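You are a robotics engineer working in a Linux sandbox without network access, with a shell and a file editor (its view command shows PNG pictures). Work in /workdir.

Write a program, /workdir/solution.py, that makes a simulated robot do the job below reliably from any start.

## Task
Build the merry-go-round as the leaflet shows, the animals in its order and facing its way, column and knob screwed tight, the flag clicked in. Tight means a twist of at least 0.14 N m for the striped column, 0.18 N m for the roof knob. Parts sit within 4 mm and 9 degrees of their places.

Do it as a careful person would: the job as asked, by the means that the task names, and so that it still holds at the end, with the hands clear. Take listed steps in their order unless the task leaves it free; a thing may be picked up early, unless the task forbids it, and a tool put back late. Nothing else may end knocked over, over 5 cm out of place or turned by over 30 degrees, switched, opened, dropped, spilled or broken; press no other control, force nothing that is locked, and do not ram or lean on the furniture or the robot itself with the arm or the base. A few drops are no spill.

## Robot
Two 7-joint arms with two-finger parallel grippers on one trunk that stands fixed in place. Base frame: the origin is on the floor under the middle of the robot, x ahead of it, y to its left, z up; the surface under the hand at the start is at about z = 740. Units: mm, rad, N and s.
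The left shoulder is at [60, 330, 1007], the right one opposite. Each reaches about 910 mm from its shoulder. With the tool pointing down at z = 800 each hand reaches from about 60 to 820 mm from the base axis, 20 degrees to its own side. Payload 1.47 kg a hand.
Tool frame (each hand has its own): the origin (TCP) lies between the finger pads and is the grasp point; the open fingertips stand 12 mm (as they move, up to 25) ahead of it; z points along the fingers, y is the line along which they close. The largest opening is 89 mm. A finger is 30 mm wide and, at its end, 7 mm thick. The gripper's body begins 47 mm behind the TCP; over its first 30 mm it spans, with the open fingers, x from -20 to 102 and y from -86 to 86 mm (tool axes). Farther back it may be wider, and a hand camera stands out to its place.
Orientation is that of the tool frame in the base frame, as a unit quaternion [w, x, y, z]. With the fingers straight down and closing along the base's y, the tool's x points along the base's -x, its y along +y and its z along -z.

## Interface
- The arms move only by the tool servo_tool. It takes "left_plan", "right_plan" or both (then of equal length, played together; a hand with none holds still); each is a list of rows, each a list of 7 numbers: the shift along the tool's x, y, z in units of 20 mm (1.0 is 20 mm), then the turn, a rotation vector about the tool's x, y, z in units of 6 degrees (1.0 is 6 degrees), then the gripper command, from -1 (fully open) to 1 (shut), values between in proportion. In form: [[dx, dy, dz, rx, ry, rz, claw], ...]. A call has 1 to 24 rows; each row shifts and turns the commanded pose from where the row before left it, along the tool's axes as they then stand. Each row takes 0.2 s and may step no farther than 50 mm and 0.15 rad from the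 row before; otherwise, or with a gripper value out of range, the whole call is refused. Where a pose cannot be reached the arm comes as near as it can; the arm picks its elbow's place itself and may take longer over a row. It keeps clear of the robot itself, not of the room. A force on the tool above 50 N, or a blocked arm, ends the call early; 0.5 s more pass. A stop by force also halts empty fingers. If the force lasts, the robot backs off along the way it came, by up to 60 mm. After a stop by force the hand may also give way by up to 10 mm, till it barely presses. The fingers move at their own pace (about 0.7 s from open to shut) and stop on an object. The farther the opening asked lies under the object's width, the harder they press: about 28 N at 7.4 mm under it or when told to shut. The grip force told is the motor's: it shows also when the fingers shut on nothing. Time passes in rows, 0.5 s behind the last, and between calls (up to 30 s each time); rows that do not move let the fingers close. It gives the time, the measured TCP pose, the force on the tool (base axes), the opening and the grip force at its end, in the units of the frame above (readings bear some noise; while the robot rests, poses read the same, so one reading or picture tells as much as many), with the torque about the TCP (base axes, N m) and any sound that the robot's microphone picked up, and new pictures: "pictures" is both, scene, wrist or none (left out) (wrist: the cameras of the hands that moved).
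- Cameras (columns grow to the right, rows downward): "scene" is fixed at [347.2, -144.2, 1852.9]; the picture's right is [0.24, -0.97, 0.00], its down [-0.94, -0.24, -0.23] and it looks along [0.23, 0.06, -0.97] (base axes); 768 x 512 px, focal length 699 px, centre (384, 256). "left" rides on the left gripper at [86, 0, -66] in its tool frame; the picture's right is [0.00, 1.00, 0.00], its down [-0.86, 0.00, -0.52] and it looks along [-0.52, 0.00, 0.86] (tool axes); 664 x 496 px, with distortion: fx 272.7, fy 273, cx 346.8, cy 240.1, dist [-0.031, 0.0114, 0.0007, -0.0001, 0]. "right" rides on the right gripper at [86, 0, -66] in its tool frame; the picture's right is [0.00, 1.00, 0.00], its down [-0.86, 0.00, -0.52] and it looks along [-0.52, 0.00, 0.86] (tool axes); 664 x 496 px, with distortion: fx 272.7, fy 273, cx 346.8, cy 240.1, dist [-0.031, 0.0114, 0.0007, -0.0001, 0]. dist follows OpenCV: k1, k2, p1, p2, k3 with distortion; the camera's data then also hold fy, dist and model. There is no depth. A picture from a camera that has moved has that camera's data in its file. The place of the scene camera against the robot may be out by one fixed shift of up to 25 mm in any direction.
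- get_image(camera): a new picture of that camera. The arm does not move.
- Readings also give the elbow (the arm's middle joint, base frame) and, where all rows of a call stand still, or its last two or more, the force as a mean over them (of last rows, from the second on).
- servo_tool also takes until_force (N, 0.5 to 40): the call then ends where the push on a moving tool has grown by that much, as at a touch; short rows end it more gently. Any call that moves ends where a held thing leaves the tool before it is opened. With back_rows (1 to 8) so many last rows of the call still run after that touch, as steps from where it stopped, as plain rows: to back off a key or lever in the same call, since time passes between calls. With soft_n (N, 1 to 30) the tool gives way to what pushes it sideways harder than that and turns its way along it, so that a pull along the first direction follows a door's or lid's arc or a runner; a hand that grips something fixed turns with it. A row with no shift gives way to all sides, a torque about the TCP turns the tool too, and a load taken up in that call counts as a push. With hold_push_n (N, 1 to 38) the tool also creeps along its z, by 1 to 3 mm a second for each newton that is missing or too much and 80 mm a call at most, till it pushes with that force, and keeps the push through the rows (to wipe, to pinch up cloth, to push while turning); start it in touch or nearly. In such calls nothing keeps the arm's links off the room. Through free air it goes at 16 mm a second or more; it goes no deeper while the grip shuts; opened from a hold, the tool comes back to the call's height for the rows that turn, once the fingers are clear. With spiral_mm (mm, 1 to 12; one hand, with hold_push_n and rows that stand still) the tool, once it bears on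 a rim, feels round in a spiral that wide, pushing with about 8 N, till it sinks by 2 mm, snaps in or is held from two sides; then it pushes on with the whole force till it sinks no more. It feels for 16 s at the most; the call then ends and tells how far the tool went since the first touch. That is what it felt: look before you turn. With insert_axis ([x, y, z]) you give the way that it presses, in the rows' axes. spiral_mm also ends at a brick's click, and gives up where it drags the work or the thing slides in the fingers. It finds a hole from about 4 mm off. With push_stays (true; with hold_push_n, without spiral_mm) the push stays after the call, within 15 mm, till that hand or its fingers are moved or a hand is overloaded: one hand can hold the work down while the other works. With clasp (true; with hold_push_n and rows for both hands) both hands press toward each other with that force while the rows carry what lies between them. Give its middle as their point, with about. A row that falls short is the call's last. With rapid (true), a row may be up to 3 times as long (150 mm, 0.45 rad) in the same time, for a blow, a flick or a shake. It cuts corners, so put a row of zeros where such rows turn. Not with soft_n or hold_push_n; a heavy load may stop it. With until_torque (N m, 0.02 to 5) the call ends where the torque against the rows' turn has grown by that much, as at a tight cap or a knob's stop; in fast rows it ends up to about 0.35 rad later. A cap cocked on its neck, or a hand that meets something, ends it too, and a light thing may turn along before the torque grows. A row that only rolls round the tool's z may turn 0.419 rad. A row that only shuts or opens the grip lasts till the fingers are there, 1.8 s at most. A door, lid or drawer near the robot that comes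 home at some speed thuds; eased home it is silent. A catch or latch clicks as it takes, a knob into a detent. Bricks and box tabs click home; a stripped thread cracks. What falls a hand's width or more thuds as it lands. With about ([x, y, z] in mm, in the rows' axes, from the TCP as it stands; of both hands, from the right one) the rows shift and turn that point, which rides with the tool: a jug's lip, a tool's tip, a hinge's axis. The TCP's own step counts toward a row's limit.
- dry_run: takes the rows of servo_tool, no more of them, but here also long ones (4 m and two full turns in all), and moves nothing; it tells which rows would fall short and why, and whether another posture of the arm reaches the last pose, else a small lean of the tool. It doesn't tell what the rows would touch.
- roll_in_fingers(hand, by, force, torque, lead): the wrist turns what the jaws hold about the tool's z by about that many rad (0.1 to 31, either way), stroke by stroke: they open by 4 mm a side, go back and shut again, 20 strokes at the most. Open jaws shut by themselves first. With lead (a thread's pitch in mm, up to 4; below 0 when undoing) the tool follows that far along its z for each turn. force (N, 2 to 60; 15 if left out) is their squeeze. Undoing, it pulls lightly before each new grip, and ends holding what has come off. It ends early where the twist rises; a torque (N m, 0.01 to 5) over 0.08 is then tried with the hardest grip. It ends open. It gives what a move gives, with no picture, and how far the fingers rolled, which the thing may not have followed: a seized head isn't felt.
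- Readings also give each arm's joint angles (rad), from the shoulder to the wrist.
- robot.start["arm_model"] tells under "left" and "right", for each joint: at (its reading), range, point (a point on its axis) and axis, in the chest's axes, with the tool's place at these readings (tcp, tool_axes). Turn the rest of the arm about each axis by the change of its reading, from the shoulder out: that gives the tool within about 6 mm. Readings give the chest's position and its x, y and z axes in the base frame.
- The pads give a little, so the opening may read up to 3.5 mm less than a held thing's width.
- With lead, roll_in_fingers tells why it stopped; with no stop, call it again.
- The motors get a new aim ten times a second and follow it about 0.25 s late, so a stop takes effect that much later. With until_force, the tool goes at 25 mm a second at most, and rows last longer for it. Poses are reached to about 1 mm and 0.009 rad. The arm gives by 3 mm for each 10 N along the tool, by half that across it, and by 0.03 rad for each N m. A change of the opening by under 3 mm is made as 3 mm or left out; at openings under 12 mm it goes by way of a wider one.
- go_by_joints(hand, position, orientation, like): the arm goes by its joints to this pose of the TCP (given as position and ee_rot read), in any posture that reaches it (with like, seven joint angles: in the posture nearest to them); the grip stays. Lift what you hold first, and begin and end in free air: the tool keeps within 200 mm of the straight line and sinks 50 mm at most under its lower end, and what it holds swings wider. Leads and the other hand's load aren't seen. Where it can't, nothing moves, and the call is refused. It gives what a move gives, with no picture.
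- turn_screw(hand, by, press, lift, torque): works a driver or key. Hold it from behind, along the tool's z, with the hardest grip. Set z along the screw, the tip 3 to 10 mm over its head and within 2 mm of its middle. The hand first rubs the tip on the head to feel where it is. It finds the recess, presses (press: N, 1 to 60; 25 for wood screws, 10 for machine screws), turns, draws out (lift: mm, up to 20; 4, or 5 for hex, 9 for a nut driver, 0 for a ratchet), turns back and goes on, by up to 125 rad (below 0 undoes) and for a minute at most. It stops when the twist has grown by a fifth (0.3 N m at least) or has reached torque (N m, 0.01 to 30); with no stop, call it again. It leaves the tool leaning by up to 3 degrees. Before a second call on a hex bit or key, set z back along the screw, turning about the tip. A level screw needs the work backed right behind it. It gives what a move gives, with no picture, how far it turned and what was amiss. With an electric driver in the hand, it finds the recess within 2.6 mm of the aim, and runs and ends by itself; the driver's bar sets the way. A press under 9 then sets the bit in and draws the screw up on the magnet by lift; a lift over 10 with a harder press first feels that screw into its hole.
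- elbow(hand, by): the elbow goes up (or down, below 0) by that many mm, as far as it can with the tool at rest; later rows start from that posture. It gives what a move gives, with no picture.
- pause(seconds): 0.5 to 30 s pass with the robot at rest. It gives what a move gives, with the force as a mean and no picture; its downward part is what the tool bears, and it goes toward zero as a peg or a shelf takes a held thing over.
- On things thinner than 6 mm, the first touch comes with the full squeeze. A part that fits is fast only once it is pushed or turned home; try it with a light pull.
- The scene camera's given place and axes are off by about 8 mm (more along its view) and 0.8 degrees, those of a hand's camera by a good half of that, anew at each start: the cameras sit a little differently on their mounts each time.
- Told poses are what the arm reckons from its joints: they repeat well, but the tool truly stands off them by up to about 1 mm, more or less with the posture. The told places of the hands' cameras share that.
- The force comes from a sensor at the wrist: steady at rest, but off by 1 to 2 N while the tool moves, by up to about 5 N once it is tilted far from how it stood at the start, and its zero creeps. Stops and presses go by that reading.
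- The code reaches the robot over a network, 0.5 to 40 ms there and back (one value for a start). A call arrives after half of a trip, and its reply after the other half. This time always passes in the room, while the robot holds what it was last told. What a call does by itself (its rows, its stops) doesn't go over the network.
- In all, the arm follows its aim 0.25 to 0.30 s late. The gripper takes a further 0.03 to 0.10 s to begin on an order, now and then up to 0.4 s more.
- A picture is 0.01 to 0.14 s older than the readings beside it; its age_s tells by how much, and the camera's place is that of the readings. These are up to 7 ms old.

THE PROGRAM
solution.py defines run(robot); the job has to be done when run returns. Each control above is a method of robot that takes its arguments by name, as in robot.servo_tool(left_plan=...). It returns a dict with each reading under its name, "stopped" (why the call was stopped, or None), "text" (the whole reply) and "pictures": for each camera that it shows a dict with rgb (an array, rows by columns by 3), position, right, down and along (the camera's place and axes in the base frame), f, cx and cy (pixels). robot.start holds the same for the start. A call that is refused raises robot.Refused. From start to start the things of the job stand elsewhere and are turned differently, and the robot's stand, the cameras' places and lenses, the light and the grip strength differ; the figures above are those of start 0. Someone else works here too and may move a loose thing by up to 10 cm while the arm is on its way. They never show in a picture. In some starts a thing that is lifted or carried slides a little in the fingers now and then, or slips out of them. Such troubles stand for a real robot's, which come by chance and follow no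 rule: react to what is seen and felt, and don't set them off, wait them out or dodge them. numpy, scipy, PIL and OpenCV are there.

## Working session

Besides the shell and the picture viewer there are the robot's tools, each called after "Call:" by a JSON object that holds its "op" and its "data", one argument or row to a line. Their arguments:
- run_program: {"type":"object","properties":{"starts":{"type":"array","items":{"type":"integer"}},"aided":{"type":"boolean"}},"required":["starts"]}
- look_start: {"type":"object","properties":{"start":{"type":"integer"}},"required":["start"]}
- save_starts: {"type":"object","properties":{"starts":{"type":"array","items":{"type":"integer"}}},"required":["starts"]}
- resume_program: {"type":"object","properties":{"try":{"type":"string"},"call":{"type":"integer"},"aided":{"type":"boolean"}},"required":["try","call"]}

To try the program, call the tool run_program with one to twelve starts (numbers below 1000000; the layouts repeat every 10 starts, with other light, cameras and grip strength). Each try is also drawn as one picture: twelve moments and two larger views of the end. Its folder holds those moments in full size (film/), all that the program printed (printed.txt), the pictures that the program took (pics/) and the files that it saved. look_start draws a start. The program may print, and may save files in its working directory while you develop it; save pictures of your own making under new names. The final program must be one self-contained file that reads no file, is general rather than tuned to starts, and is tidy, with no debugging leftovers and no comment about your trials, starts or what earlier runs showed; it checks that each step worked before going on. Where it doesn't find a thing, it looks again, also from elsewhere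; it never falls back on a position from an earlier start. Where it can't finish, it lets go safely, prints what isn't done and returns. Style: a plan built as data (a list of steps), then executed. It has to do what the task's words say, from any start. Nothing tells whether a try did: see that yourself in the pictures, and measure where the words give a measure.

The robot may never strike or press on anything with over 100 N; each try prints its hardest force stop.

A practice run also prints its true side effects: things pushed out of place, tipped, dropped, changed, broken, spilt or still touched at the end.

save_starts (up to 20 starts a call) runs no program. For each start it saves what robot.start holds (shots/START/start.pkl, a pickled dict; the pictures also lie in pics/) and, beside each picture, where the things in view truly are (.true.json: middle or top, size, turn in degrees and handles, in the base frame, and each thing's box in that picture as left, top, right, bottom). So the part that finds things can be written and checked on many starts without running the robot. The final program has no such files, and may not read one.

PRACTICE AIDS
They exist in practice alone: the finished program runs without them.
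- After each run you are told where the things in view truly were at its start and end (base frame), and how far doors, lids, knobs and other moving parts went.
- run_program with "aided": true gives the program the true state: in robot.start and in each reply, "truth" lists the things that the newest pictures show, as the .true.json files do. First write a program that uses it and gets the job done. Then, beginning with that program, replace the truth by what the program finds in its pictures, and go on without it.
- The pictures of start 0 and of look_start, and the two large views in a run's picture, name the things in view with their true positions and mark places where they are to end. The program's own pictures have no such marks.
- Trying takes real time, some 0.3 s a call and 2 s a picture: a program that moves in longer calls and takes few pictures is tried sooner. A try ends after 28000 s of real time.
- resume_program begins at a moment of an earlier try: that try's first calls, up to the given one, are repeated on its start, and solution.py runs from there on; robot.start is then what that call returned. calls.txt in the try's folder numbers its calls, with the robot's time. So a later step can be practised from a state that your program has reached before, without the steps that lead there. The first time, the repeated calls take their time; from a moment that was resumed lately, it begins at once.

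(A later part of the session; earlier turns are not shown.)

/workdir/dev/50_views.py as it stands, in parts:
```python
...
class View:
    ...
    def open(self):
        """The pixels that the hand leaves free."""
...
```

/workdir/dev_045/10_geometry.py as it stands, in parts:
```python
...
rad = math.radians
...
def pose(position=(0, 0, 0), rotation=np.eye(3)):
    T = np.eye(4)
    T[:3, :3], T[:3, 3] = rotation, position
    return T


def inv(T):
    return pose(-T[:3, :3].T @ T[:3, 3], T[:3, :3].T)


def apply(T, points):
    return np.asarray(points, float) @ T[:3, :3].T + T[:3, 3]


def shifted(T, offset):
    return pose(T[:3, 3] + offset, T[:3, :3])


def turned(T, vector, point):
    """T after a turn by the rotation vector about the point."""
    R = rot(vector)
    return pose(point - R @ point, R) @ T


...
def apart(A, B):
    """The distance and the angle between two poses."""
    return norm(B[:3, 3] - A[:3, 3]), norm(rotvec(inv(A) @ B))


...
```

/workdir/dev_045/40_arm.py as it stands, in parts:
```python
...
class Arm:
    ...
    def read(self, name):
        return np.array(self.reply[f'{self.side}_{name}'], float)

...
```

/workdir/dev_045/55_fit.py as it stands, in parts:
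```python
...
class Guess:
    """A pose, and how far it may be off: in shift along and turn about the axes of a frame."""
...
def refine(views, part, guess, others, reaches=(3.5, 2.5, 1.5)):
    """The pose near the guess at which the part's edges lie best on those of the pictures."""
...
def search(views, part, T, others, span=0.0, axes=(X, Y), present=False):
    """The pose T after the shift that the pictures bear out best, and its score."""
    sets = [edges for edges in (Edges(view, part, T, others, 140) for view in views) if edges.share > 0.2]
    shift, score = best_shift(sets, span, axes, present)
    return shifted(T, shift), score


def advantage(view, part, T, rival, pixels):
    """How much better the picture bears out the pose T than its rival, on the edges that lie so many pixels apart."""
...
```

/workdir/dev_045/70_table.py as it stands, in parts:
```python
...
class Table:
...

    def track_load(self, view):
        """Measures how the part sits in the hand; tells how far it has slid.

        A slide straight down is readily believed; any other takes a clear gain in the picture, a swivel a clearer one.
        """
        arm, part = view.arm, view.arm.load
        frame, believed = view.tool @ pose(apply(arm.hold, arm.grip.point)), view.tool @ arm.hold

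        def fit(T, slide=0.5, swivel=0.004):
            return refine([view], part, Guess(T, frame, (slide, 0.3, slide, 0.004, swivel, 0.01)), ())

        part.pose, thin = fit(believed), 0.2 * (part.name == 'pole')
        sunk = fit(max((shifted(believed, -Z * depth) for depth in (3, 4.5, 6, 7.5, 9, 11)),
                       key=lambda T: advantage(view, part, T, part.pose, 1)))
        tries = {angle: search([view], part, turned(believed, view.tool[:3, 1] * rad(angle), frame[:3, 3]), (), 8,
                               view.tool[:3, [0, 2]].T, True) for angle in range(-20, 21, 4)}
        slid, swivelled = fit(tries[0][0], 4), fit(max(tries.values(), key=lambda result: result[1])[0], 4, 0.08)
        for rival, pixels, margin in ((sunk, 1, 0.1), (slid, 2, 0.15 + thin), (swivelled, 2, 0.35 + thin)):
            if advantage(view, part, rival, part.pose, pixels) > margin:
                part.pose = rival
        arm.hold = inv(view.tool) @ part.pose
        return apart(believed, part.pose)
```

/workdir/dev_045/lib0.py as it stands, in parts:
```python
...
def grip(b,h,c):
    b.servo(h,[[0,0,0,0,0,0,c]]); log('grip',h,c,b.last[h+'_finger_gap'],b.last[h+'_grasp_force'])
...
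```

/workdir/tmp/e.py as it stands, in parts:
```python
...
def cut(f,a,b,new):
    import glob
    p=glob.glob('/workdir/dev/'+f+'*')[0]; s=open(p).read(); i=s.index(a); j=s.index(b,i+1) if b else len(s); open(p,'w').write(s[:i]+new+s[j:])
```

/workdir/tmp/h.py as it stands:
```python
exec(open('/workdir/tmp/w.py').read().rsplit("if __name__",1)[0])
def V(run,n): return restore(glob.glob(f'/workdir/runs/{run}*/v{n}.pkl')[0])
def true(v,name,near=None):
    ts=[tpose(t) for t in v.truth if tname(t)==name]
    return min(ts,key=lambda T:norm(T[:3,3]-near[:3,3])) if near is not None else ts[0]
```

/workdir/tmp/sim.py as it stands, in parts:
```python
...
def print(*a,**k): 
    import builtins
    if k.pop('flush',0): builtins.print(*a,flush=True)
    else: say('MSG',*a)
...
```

```bash
cd /workdir && python3 - <<'E'
import glob,re,collections
C=collections.defaultdict(collections.Counter)
for f in sorted(glob.glob('runs/04[0-5]*/log.txt')):
    cur=None
    for l in open(f):
        m=re.search(r'(\d+) +enter \w site\S+ (.*)',l)
        if m: cur=[m[2],0,m[1]]; continue
        if cur and ('sink' in l or 'starts_thread' in l) and '-> False' in l: cur[1]+=1
        if cur and re.search(r' lower |!!',l):
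            C[cur[0]][cur[1]]+=1
            if cur[1]>0: print(f[5:18],cur)
            cur=None
for k,v in C.items(): print(k,dict(v))
E
cat tmp/e.py
```

```text
040_start70/l ['pole', 8, '298']
042_start90/l ['flag', 1, '750']
042_start91/l ['pole', 1, '373']
042_start92/l ['pole', 1, '295']
042_start93/l ['knob', 19, '758']
042_start93/l ['knob', 19, '919']
042_start93/l ['knob', 5, '1080']
042_start95/l ['pole', 2, '367']
042_start96/l ['pole', 2, '543']
042_start99/l ['lion', 1, '1203']
043_start101/ ['elephant', 1, '383']
043_start103/ ['pony', 1, '535']
043_start105/ ['pole', 1, '534']
043_start105/ ['flag', 5, '1001']
044_start111/ ['rabbit', 2, '411']
044_start116/ ['lion', 1, '480']
044_start118/ ['column', 9, '197']
044_start118/ ['pole', 1, '391']
045_start123/ ['elephant', 1, '538']
bearing ring {0: 50}
platform {0: 50}
column {0: 48, 9: 1}
pole {0: 186, 8: 1, 1: 4, 2: 2}
pony {0: 45, 1: 1}
elephant {0: 43, 1: 2}
rabbit {0: 43, 2: 1}
lion {0: 39, 1: 2}
roof {0: 39}
crown ring {0: 38}
knob {0: 36, 19: 2, 5: 1}
flag {0: 34, 1: 1, 5: 1}
def sub(f,a,b):
    import glob
    p=glob.glob('/workdir/dev/'+f+'*')[0]; s=open(p).read(); assert s.count(a)>=1,(f,a); open(p,'w').write(s.replace(a,b))
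def cut(f,a,b,new):
    import glob
    p=glob.glob('/workdir/dev/'+f+'*')[0]; s=open(p).read(); i=s.index(a); j=s.index(b,i+1) if b else len(s); open(p,'w').write(s[:i]+new+s[j:])
```

```bash
cd /workdir && for a in "044_start118 197" "040_start70 298" "043_start105 1001" "044_start111 411"; do set -- $a; echo $1; grep -B9 -A70 -E "^ *$2 +enter" runs/$1/log.txt | grep -vE 'elbow|servo|lookout' | awk '/ lower /{print;exit}{print}' | cut -c1-130; done
```

```text
044_start118
 188  track_load v188 -> (0.61,0.00) column off [-1.8 -0.8 -0.7] yaw -0 tilt 90/90.1
 193  track_load v193 -> (1.29,0.01) column off [-0.5  0.7 -1.3] yaw 0 tilt 1/0.7
 193  track_toy v193 -> True platform off [-2.3  5.8  0.3] yaw 1 tilt 0/0.0
 193  track_upright v193 base -> 0.75 base off [-1.3  5.8  0.2] yaw -0 tilt 0/0.0
 196  track_toy v196 7.00 -> False platform off [-2.3  5.8  0.3] yaw 1 tilt 0/0.0
 197  track_toy v197 7.00 -> True platform off [-2.3  5.8  0.3] yaw 1 tilt 0/0.0
 197  track_load v196 -> (0.72,0.00) column off [ 0.6  0.4 -1.6] yaw -0 tilt 0/0.5
 197 enter R site(base,None) column
 213  sink R site(base,None) 1.30 -> False h 5.0 F [-1.5  0.2  4.9]
 231  sink R site(base,None) 1.30 -> False h 5.5 F [-0.4  0.9 -1.6]
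 236  sink R site(base,None) 1.30 -> False h 5.1 F [-1.7 -0.5  4.7]
 254  sink R site(base,None) 1.30 -> False h 5.1 F [-0.3  1.  -0.2]
 272  sink R site(base,None) 1.30 -> False h 5.0 F [-0.1  0.9 -0.1]
 290  sink R site(base,None) 1.30 -> False h 5.2 F [-0.4  1.  -0.9]
 307  sink R site(base,None) 1.30 -> False h 5.0 F [-0.8 -0.2  5. ]
040_start70
 287 line_up L site(platform,3)
 288  track_load v288 -> (0.72,0.01) pole off [-0.  -1.5  0.4] yaw -1 tilt 6/1.8
 295  track_load v295 -> (0.21,0.00) pole off [0.8 2.8 0.3] yaw -0 tilt 8/0.2
 295  track_toy v295 -> True platform off [-0.3  1.1  0.2] yaw 0 tilt 0/0.1
 295  track_upright v295 platform -> 0.87 platform off [-0.3  1.1  0.2] yaw 0 tilt 0/0.1
 298  track_load v298 -> (0.34,0.00) pole off [0.2 2.  0.6] yaw 0 tilt 8/0.3
 298 enter L site(platform,3) pole
 303  sink L site(platform,3) 5.50 -> False h 12.9 F [ 0.2 -0.9  3.7]
 309  sink L site(platform,3) 5.50 -> False h 12.5 F [-0.2 -1.2  4. ]
 315  sink L site(platform,3) 5.50 -> False h 12.6 F [ 0.2 -0.6  4. ]
 321  sink L site(platform,3) 5.50 -> False h 12.7 F [ 0.1 -0.7  3.3]
 327  sink L site(platform,3) 5.50 -> False h 12.9 F [ 0.  -1.3  3.3]
 333  sink L site(platform,3) 5.50 -> False h 13.0 F [-0.1 -0.9  3.7]
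 339  sink L site(platform,3) 5.50 -> False h 12.4 F [-0.2 -1.4  3.4]
 345  sink L site(platform,3) 5.50 -> False h 12.2 F [-0.1 -0.9  4.1]
 350  sink L site(platform,3) 5.50 -> True h 5.0 F [ 0.  -1.6  0.6]
 350 lower L site(platform,3)
043_start105
 991  track_load v991 -> (0.61,0.01) flag off [ 0.9 -0.6 -0.5] yaw 0 tilt 92/90.0
 997  track_load v997 -> (0.89,0.00) flag off [ 1.   1.3 -1.3] yaw -2 tilt 2/0.4
 997  track_toy v997 -> True platform off [-0.8 -0.6  0.5] yaw 0 tilt 0/0.2
 997  track_upright v997 knob -> 0.66 knob off [-0.3 -0.6 -0.2] yaw -0 tilt 0/0.2
1000  track_toy v1000 7.00 -> False platform off [-0.5 -0.   0.5] yaw 0 tilt 0/0.2
1001  track_toy v1001 7.00 -> True platform off [-0.5 -0.   0.5] yaw 0 tilt 0/0.2
1001  track_load v1000 -> (0.64,0.00) flag off [ 0.4  1.  -0.7] yaw -2 tilt 2/0.4
1001 enter R site(knob,None) flag
1006  sink R site(knob,None) 3 -> False h 8.9 F [-2.9  0.3  2.7]
1012  sink R site(knob,None) 3 -> False h 9.0 F [-2.7  0.4  2.8]
1018  sink R site(knob,None) 3 -> False h 9.1 F [-2.9  0.3  2.8]
1024  sink R site(knob,None) 3 -> False h 9.0 F [-3.1  0.2  3. ]
1030  sink R site(knob,None) 3 -> False h 9.0 F [-2.7  0.4  3.3]
1035  sink R site(knob,None) 3 -> True h 1.3 F [-3.   1.  -2.2]
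1035 lower R site(knob,None)
044_start111
 396  relocate v396 rabbit -> True rabbit off [-0.1 -0.6 -0.2] yaw 1 tilt 0/0.1
 400 line_up L site(pole,3)
 401  track_load v401 -> (1.04,0.01) rabbit off [-0.2  0.   1. ] yaw 0 tilt 0/0.1
 407  track_load v407 -> (0.28,0.00) rabbit off [-0.3 -0.2  1.2] yaw 0 tilt 0/0.6
 407  track_toy v407 -> True platform off [-0.3  1.   0.4] yaw 0 tilt 0/0.1
 407  track_upright v407 pole -> 0.70 pole off [-0.1 -0.  -0.4] yaw 0 tilt 1/0.5
 411  track_toy v411 7.00 -> True platform off [-0.3  1.   0.4] yaw 0 tilt 0/0.1
 411  track_load v411 -> (0.47,0.00) rabbit off [-1.   0.4  1.3] yaw 0 tilt 0/0.2
 411 enter L site(pole,3) rabbit
 416  sink L site(pole,3) 63 -> False h 71.7 F [-0.4 -0.3  4.9]
 422  sink L site(pole,3) 63 -> False h 71.7 F [0.  0.  4.4]
 427  sink L site(pole,3) 63 -> True h 61.8 F [-0.3  0.   0.1]
 427 lower L site(pole,3)
```

```bash
cd /workdir && python3 - <<'E'
exec(open('tmp/e.py').read())
cut('70','    def track_load(self, view):',None,'''    def track_load(self, view):
        """Measures how the part sits in the hand; tells how far it has slid.

        A slide straight down is readily believed; any other takes a clear gain in the picture, a swivel a clearer one.
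        """
        arm, part = view.arm, view.arm.load
        frame, believed = view.tool @ pose(apply(arm.hold, arm.grip.point)), view.tool @ arm.hold

        def fit(T, slide=0.5, swivel=0.004):
            return refine([view], part, Guess(T, frame, (slide, 0.3, slide, 0.004, swivel, 0.01)), ())

        def best(angles, depths):
            tries = [search([view], part, shifted(turned(believed, frame[:3, 1] * rad(angle), frame[:3, 3]), -Z * depth),
                            (), 8, frame[:3, [0, 2]].T, True) for angle in angles for depth in depths]
            return max(tries, key=lambda result: result[1])[0]

        part.pose, thin = fit(believed), 0.2 * (part.name == 'pole')
        sunk = fit(max((shifted(believed, -Z * depth) for depth in (3, 4.5, 6, 7.5, 9, 11)),
                       key=lambda T: advantage(view, part, T, part.pose, 1)))
        slid, swivelled = fit(best([0], [0]), 4), fit(best(range(-20, 21, 4), [0]), 4, 0.08)
        rivals = [(sunk, 1, 0.1), (slid, 2, 0.15 + thin), (swivelled, 2, 0.35 + thin)]
        hanging = fit(best(range(-12, 13, 4), (14, 26)), 4, 0.08)
        if (believed - hanging)[2] @ (*part.heart, 1) > 9 and advantage(view, part, hanging, part.pose, 2) > 0.2 + thin:
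            rivals.append((hanging, 1, 0.02))
        for rival, pixels, margin in rivals:
            if advantage(view, part, rival, part.pose, pixels) > margin:
                part.pose = rival
        arm.hold = inv(view.tool) @ part.pose
        return apart(believed, part.pose)


''')
E
(OMP_NUM_THREADS=1 timeout 560 python3 tmp/sl3.py '04[0-3]*' > tmp/o1.txt 2>&1 &) ; OMP_NUM_THREADS=1 timeout 560 python3 tmp/sl3.py '04[45]*' '036*' > tmp/o2.txt 2>&1; sleep 5; cat tmp/o1.txt tmp/o2.txt | sed 's/  */ /g' | cut -c1-190
```

```text
040_start70 295 pole (10, 180, -12, 0, 0) before [ 0.8 2.8 0.2 -7.8] old [ 0.8 2.8 0.3 -7.8] new [ 0.8 2.8 0.3 -7.8] 
040_start70 298 pole (10, 180, -12, 0, 0) before [ 0.2 2.2 0.5 -7.6] old [ 0.2 2. 0.6 -7.7] new [ 0.2 2. 0.6 -7.7] 
040_start70 425 pole (10, 180, 75, 0, 0) before [-1.2 -0.8 -0.6 -0.6] old [-1.2 -0.9 -3.8 -0.6] new [-1.2 -0.9 -3.8 -0.6] 
040_start70 430 pole (10, 180, 75, 0, 0) before [-1.1 -0.1 -3.4 -0.8] old [-1.3 -0.2 -3.3 -0.7] new [-1.3 -0.2 -3.3 -0.7] 
040_start70 709 flag (16, 102, -90, 0, 0) before [-1.1 0.9 -0.5 -1.9] old [-2.3 -5.1 -5.5 -1.8] new [-2.3 -5.1 -5.5 -1.8] 
040_start70 714 flag (16, 102, -90, 0, 0) before [ 3.5 4.7 -4.7 -2.2] old [ 3.6 4.7 -4.8 -2.2] new [ 3.6 4.7 -4.8 -2.2] 
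040_start72 543 elephant (58, 90, 57, 0, 0) before [ 6.1 1.7 -0.1 0.1] old [ 5.6 1.2 -0.4 0.1] new [ 5.6 1.2 -0.4 0.1] 
040_start72 549 elephant (58, 90, 57, 0, 0) before [-1.3 0.7 -5.3 -7.9] old [-1.3 0.7 -5.5 -7.9] new [-1.3 0.7 -5.5 -7.9] 
040_start78 550 pony (20, 0, 36, 0, 0) before [ 0. -1.6 3.9 -0.8] old [-0.1 -1.9 3.5 -0.8] new [-0.1 -1.9 3.5 -0.8] 
040_start78 579 elephant (20, 180, 36, 0, 0) before [ 0.3 0.2 16.6 -11.5] old [ -0.1 0.3 4.5 -11.5] new [-0.5 0.2 -0.1 -2. ] 
040_start79 470 elephant (58, 270, 90, 0, 0) before [ 0.2 -3.1 -0.4 0.1] old [ 0.3 -2.4 -9. 0.1] new [ 0.3 -2.4 -9. 0.1] 
040_start79 478 elephant (58, 270, 90, 0, 0) before [-0.2 3.6 -9.2 0.2] old [-0.1 3.5 -9. 0.1] new [-0.1 3.5 -9. 0.1] 
040_start79 499 elephant (58, 270, 57, 0, 0) before [ 0.5 5.2 -0.5 0.1] old [ 0.2 4.4 -0.9 0.3] new [ 0.2 4.4 -0.9 0.3] 
040_start79 507 elephant (58, 270, 57, 0, 0) before [-0.6 1. -4.4 -7.9] old [-0.4 0.9 -3.3 -7.7] new [-0.4 0.9 -3.3 -7.7] 
042_start90 710 flag (16, 102, -90, 0, 0) before [ 0.3 0.6 -0.8 -1.9] old [-1.2 -4.2 -6.3 -1.8] new [-1.2 -4.2 -6.3 -1.8] 
042_start90 715 flag (16, 102, -90, 0, 0) before [ 4.5 3.4 -6.4 -1.9] old [ 4.2 3.6 -6.2 -1.9] new [ 4.2 3.6 -6.2 -1.9] 
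042_start91 210 bearing ring (48, 40, 0, 0, 0) before [ -0.9 -1.4 -0.6 -179.7] old [ -0. -0.7 -0.7 -179.6] new [ -0. -0.7 -0.7 -179.6] 
042_start91 215 bearing ring (48, 40, 0, 0, 0) before [ -0.9 -0.4 -0.2 -178.5] old [ -1.1 -0.7 0.3 -178.5] new [ -1.1 -0.7 0.3 -178.5] 
042_start91 220 bearing ring (48, 40, 0, 0, 0) before [ -0.6 -0.8 -0.1 -179.9] old [ -0.5 -0.6 -0.2 -179.9] new [ -0.5 -0.6 -0.2 -179.9] 
042_start91 365 pole (10, 270, -12, 0, 0) before [-1.4 -3.3 7.2 -0.1] old [-2.1 -3.6 7. -0.2] new [-2.1 -3.6 7. -0.2] 
042_start91 370 pole (10, 270, -12, 0, 0) before [-3.8 -0.3 6.6 0.2] old [-4.1 -0.4 6.4 0.1] new [-4.1 -0.4 6.4 0.1] 
042_start91 373 pole (10, 270, -12, 0, 0) before [-5. -0.6 6.7 0.1] old [-4.7 -0.5 6.4 0.2] new [-4.7 -0.5 6.4 0.2] 
042_start92 481 elephant (58, 270, 90, 0, 0) before [ 4.1 -3.8 -0.8 -0.1] old [ 4.1 -3.1 -7. -0. ] new [ 4.1 -3.1 -7. -0. ] 
042_start92 486 elephant (58, 270, 90, 0, 0) before [-3.2 2.8 -6.4 0. ] old [-3.2 2.5 -6.5 0. ] new [-3.2 2.5 -6.5 0. ] 
042_start92 507 elephant (58, 270, 57, 0, 0) before [-2.5 4.3 -0.2 0.1] old [-2. 2.8 -1.2 0.1] new [-2. 2.8 -1.2 0.1] 
042_start92 512 elephant (58, 270, 57, 0, 0) before [ 0.2 -1.2 -4.3 -9.7] old [ 0.1 -1.3 -3.6 -9.7] new [ 0.1 -1.3 -3.6 -9.7] 
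042_start92 758 flag (16, 102, -90, 0, 0) before [ 0.2 0.3 -0.7 -2. ] old [-5.1 -0.9 -5.6 -2. ] new [-5.1 -0.9 -5.6 -2. ] 
042_start92 762 flag (16, 102, -90, 0, 0) before [-0.8 4.1 -5.8 -1.7] old [-0.7 4.3 -5.8 -1.6] new [-0.7 4.3 -5.8 -1.6] 
042_start93 726 knob (29, 160, 30, 0, 0) before [ -1.8 6.2 2.5 -91.8] old [ -1.5 6. 2.9 -91.8] new [ -1.5 6. 2.9 -91.8] 
042_start93 731 knob (29, 160, 30, 0, 0) before [ -0.7 3.9 6.8 -163.8] old [ 1.5 -1.6 -3.4 -163.7] new [ 1.5 -1.6 -3.4 -163.7] 
042_start93 734 knob (29, 160, 30, 0, 0) before [ 1.2 -1.1 -3.4 -163.7] old [ 1.2 -1. -3.4 -163.6] new [ 1.2 -1. -3.4 -163.6] 
042_start93 751 knob (29, 60, 0, 0, 0) before [ -1.5 -0.7 -0.3 -179.9] old [ -2.3 -0.9 0.2 -179.9] new [ -2.3 -0.9 0.2 -179.9] 
042_start93 755 knob (29, 60, 0, 0, 0) before [ -3.1 -1.7 -0. -179.9] old [ -3.1 -1.8 -0.3 -179.9] new [ -3.1 -1.8 -0.3 -179.9] 
042_start93 758 knob (29, 60, 0, 0, 0) before [ -2.6 -1.4 0. -179.9] old [ -2.4 -1.5 0.3 -179.9] new [ -2.4 -1.5 0.3 -179.9] 
042_start93 912 knob (29, 60, 0, 0, 0) before [ 2.3 2.4 -0.2 -178.7] old [ 2. 2.1 0. -178.7] new [ 2. 2.1 0. -178.7] 
042_start93 916 knob (29, 60, 0, 0, 0) before [ -2.5 -1.4 0.1 -177.1] old [ -2.5 -1.2 0. -177.1] new [ -2.5 -1.2 0. -177.1] 
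042_start93 919 knob (29, 60, 0, 0, 0) before [ -3.1 -0.7 0.7 -177.1] old [ -3.1 -0.6 0.6 -177.2] new [ -3.1 -0.6 0.6 -177.2] 
042_start93 1073 knob (29, 60, 0, 0, 0) before [ 2.8 2.5 -0.3 -178.5] old [ 2.3 2.6 0. -178.4] new [ 2.3 2.6 0. -178.4] 
042_start93 1077 knob (29, 60, 0, 0, 0) before [ -2.4 -1.4 0.3 -175.9] old [ -2.8 -1.3 0.4 -175.9] new [ -2.8 -1.3 0.4 -175.9] 
042_start93 1080 knob (29, 60, 0, 0, 0) before [ -2.3 -1.5 0.4 -175.9] old [ -2.4 -1.4 0.3 -176. ] new [ -2.4 -1.4 0.3 -176. ] 
042_start98 368 pole (10, 180, 60, 0, 0) before [ 2.2 4.8 -0. -0.2] old [ 2.1 4.5 0.4 -0.3] new [ 2.1 4.5 0.4 -0.3] 
042_start98 373 pole (10, 180, 60, 0, 0) before [-0.7 1.8 4.9 -0.7] old [0.4 1.8 4.9 0. ] new [0.4 1.8 4.9 0. ] 
042_start98 377 pole (10, 180, 60, 0, 0) before [ 1. 0.6 5.7 -0.8] old [ 0.9 1.3 5.6 -0.8] new [ 0.9 1.3 5.6 -0.8] 
042_start98 633 lion (63, 270, 147, 0, 0) before [-1. -7.2 -0.5 0. ] old [-1. -7.1 -0.6 0. ] new [-1. -7.1 -0.6 0. ] 
042_start98 639 lion (63, 270, 147, 0, 0) before [ 7.1 -1. 0.4 0.2] old [ 7.1 -1. 0.2 0.2] new [ 7.1 -1. 0.2 0.2] 
042_start99 1090 rabbit (67, 90, 90, 0, 0) before [ 2.8 2.6 1.8 -0.1] old [ 3. 2.8 1.9 -0.1] new [ 3. 2.8 1.9 -0.1] 
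042_start99 1096 rabbit (67, 90, 90, 0, 0) before [ 0.4 3.3 1.4 -0.4] old [ 0.4 3.5 1.4 -0.4] new [ 0.4 3.5 1.4 -0.4] 
043_start101 411 rabbit (20, 0, 36, 0, 0) before [-2.2 -4.8 23.8 -0.9] old [-2.4 -5.4 12.7 -0.8] new [-0.1 -0.6 -0.3 -0.8] 
043_start101 418 rabbit (20, 0, 36, 0, 0) before [-3.6 5.8 13.2 -0.8] old [-1.2 0.6 2.9 -0.8] new [-0.8 0.1 -0.3 -0.4] 
043_start101 619 roof ('rim', 90) before [ 0.4 -8.6 -9.5 -9.2] old [ 12.3 1.5 -15. -9.1] new [ 12.3 1.5 -15. -9.1] 
043_start101 625 roof ('rim', 90) before [-11.7 8.3 6.1 -6.5] old [-11.4 8.5 6. -6.5] new [-11.4 8.5 6. -6.5] 
043_start101 970 flag (16, 282, 90, 0, 0) before [-1.4 0.1 -1.3 1. ] old [ 3.7 1.4 -4.4 1. ] new [ 3.7 1.4 -4.4 1. ] 
043_start101 973 flag (16, 282, 90, 0, 0) before [ 3.4 2.4 -4.7 0.9] old [ 3.4 2.2 -4.2 1. ] new [ 3.4 2.2 -4.2 1. ] 
043_start102 403 pole (10, 180, 60, 0, 0) before [ 0.2 -0.5 -1.9 -0.9] old [ 0.2 -0.5 -4.9 -0.7] new [ 0.2 -0.5 -4.9 -0.7] 
043_start102 407 pole (10, 180, 60, 0, 0) before [-0.3 -0.1 -5.1 -0.7] old [ 0.2 -0.3 -5. -0.7] new [ 0.2 -0.3 -5. -0.7] 
043_start102 848 lion (63, 270, 57, 0, 0) before [-3.3 -0.6 -0.2 0. ] old [-3.5 -1.2 0.2 0. ] new [-3.5 -1.2 0.2 0. ] 
036_start62 591 lion (20, 180, 36, -22, -14) before [-0.6 -2.3 2.4 6.6] old [-0.3 -2.1 2. 6.6] new [-0.3 -2.1 2. 6.6] 
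036_start62 598 lion (20, 180, 36, -22, -14) before [ 1.5 -2. 0.7 -7.4] old [ 1.6 -1.8 -3.5 -7.6] new [ 1.6 -1.8 -3.5 -7.6] 
036_start62 602 lion (20, 180, 36, -22, -14) before [ 1.7 -1.8 -3.6 -6.7] old [ 1.8 -1.6 -3.1 -6.6] new [ 1.8 -1.6 -3.1 -6.6] 
036_start63 211 column (32, 180, 75, 0, 0) before [ 2.1 -6.2 20.4 -1. ] old [ 2.3 -6.4 21. -1. ] new [ 1.1 1.7 -0.7 -0.6] 
036_start64 758 flag (16, 282, 78, 0, 0) before [-0.6 -1.7 0.3 -6.8] old [-1.3 -2.8 5. -6.8] new [-1.3 -2.8 5. -6.8] 
036_start64 761 flag (16, 282, 78, 0, 0) before [-1.1 -2.2 6. -6.8] old [-1.1 -2.3 5.9 -6.7] new [-1.1 -2.3 5.9 -6.7] 
036_start66 488 elephant (58, 90, 57, 0, 0) before [ 4.2 1.2 -0.7 -0.1] old [ 3.6 0.8 -1. 0.1] new [ 3.6 0.8 -1. 0.1] 
036_start66 493 elephant (58, 90, 57, 0, 0) before [-0.8 1. -3.9 -7.9] old [-0.9 1.1 -3.4 -7.8] new [-0.9 1.1 -3.4 -7.8] 
036_start66 613 lion (63, 270, 57, 0, 0) before [-0.5 1.5 -1.8 -9.9] old [ 0.2 -1. -1.7 -9.8] new [ 0.2 -1. -1.7 -9.8] 
036_start66 621 lion (63, 270, 57, 0, 0) before [ 0.4 1.3 0.1 -9.7] old [ 0.4 1.6 0.3 -9.4] new [ 0.4 1.6 0.3 -9.4] 
036_start67 946 crown ring (42, 0, 24, 0, 0) before [-0.4 0.4 -0.3 0.3] old [-2.1 0.5 -3.1 0.2] new [-2.1 0.5 -3.1 0.2] 
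036_start69 514 elephant (58, 270, 90, 0, 0) before [-0.4 -3.8 -0. 0.1] old [ 0.1 -3.9 -4.5 0.1] new [ 0.1 -3.9 -4.5 0.1] 
036_start69 518 elephant (58, 270, 90, 0, 0) before [-3.1 -2.7 -3.8 -0.1] old [-2.8 -2.8 -3.9 -0. ] new [-2.8 -2.8 -3.9 -0. ] 
036_start69 533 elephant (58, 270, 57, 0, 0) before [-5.4 -2.6 -0.5 0.2] old [-4.5 -2.7 -1.1 0.3] new [-4.5 -2.7 -1.1 0.3] 
036_start69 538 elephant (58, 270, 57, 0, 0) before [-1.4 -0.9 -5.8 -7.9] old [-1.6 -0.7 -4.8 -7.8] new [-1.6 -0.7 -4.8 -7.8] 
044_start110 635 flag (16, 102, -90, 0, 0) before [-0.2 -0.7 0.1 -2.1] old [ 2.5 3.2 -4.9 -2. ] new [ 2.5 3.2 -4.9 -2. ] 
044_start110 638 flag (16, 102, -90, 0, 0) before [ 3. 3.4 -5.3 -2. ] old [ 3.2 3.4 -5.2 -2. ] new [ 3.2 3.4 -5.2 -2. ] 
044_start111 283 pole (10, 90, 25, 0, 0) before [-1.2 0.8 -0.4 0.2] old [-1.3 1.2 -3.2 0.3] new [-1.3 1.2 -3.2 0.3] 
044_start113 443 rabbit (20, 180, 36, -22, 0) before [-0.5 -0.4 16.3 -0.8] old [-0.3 -0.4 4.1 -0.8] new [-0.5 -0.5 1.6 1.4] 
044_start114 440 rabbit (67, 90, -123, 0, 0) before [ 3.4 3.7 -0.2 -0.1] old [ 1.1 3.7 1. -0.2] new [ 1.1 3.7 1. -0.2] 
044_start114 444 rabbit (67, 90, -123, 0, 0) before [ 1.3 -3.3 1. 0.1] old [ 1.3 -3.4 0.7 0. ] new [ 1.3 -3.4 0.7 0. ] 
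044_start119 723 lion (63, 90, 57, 0, 0) before [-3.2 2.6 1. -0.9] old [-3. 2.4 1.5 -0.4] new [-3. 2.4 1.5 -0.4] 
045_start120 922 flag (16, 102, -90, 0, 0) before [ 1.3 -0.4 -0.9 -1.8] old [ 3.8 3.3 -4.4 -1.7] new [ 3.8 3.3 -4.4 -1.7] 
045_start123 171 column (32, 180, 75, 0, 0) before [ 0.3 -2.1 1. 0.3] old [ 0.1 -1.7 -3.5 0.7] new [ 0.1 -1.7 -3.5 0.7] 
045_start123 480 pony (20, 180, 36, -22, 14) before [-2.2 1.4 13.2 -3.8] old [-1.9 1.6 4.8 -3.7] new [-0.2 1. 1. 0.3] 
045_start123 484 pony (20, 180, 36, -22, 14) before [-1.3 0.7 4.7 -3.8] old [-1.3 0.7 5.4 -3.8] new [-1.3 0.7 5.4 -3.8] 
045_start124 675 lion (20, 180, 36, 0, 0) before [ 0.6 -0.2 24. -6.9] old [ 0.8 -0.3 20.3 -6.9] new [-0.4 -1.4 -1.8 -6.3] 
045_start124 679 lion (20, 180, 36, 0, 0) before [ 0.4 -1.2 20.1 -6.9] old [ 0.4 -1.4 20.2 -6.8] new [-0.4 -1.1 -1.1 -3.2] 
045_start124 683 lion (20, 180, 36, 0, 0) before [ 0.1 -1.2 20.6 -6.2] old [-0.1 -1.1 20.9 -6.2] new [-1. -0.9 -0.9 -3.7] 
045_start125 546 lion (20, 180, 36, 0, 0) before [-0.4 2.9 22.1 -8.7] old [-0.9 5.3 11.5 -8.6] new [-0.2 0.3 0.9 2.2] 
045_start125 550 lion (20, 180, 36, 0, 0) before [-4. 2.4 11.6 -8.8] old [-4.1 2.3 11.8 -8.6] new [-4.1 2.3 11.8 -8.6] 
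```

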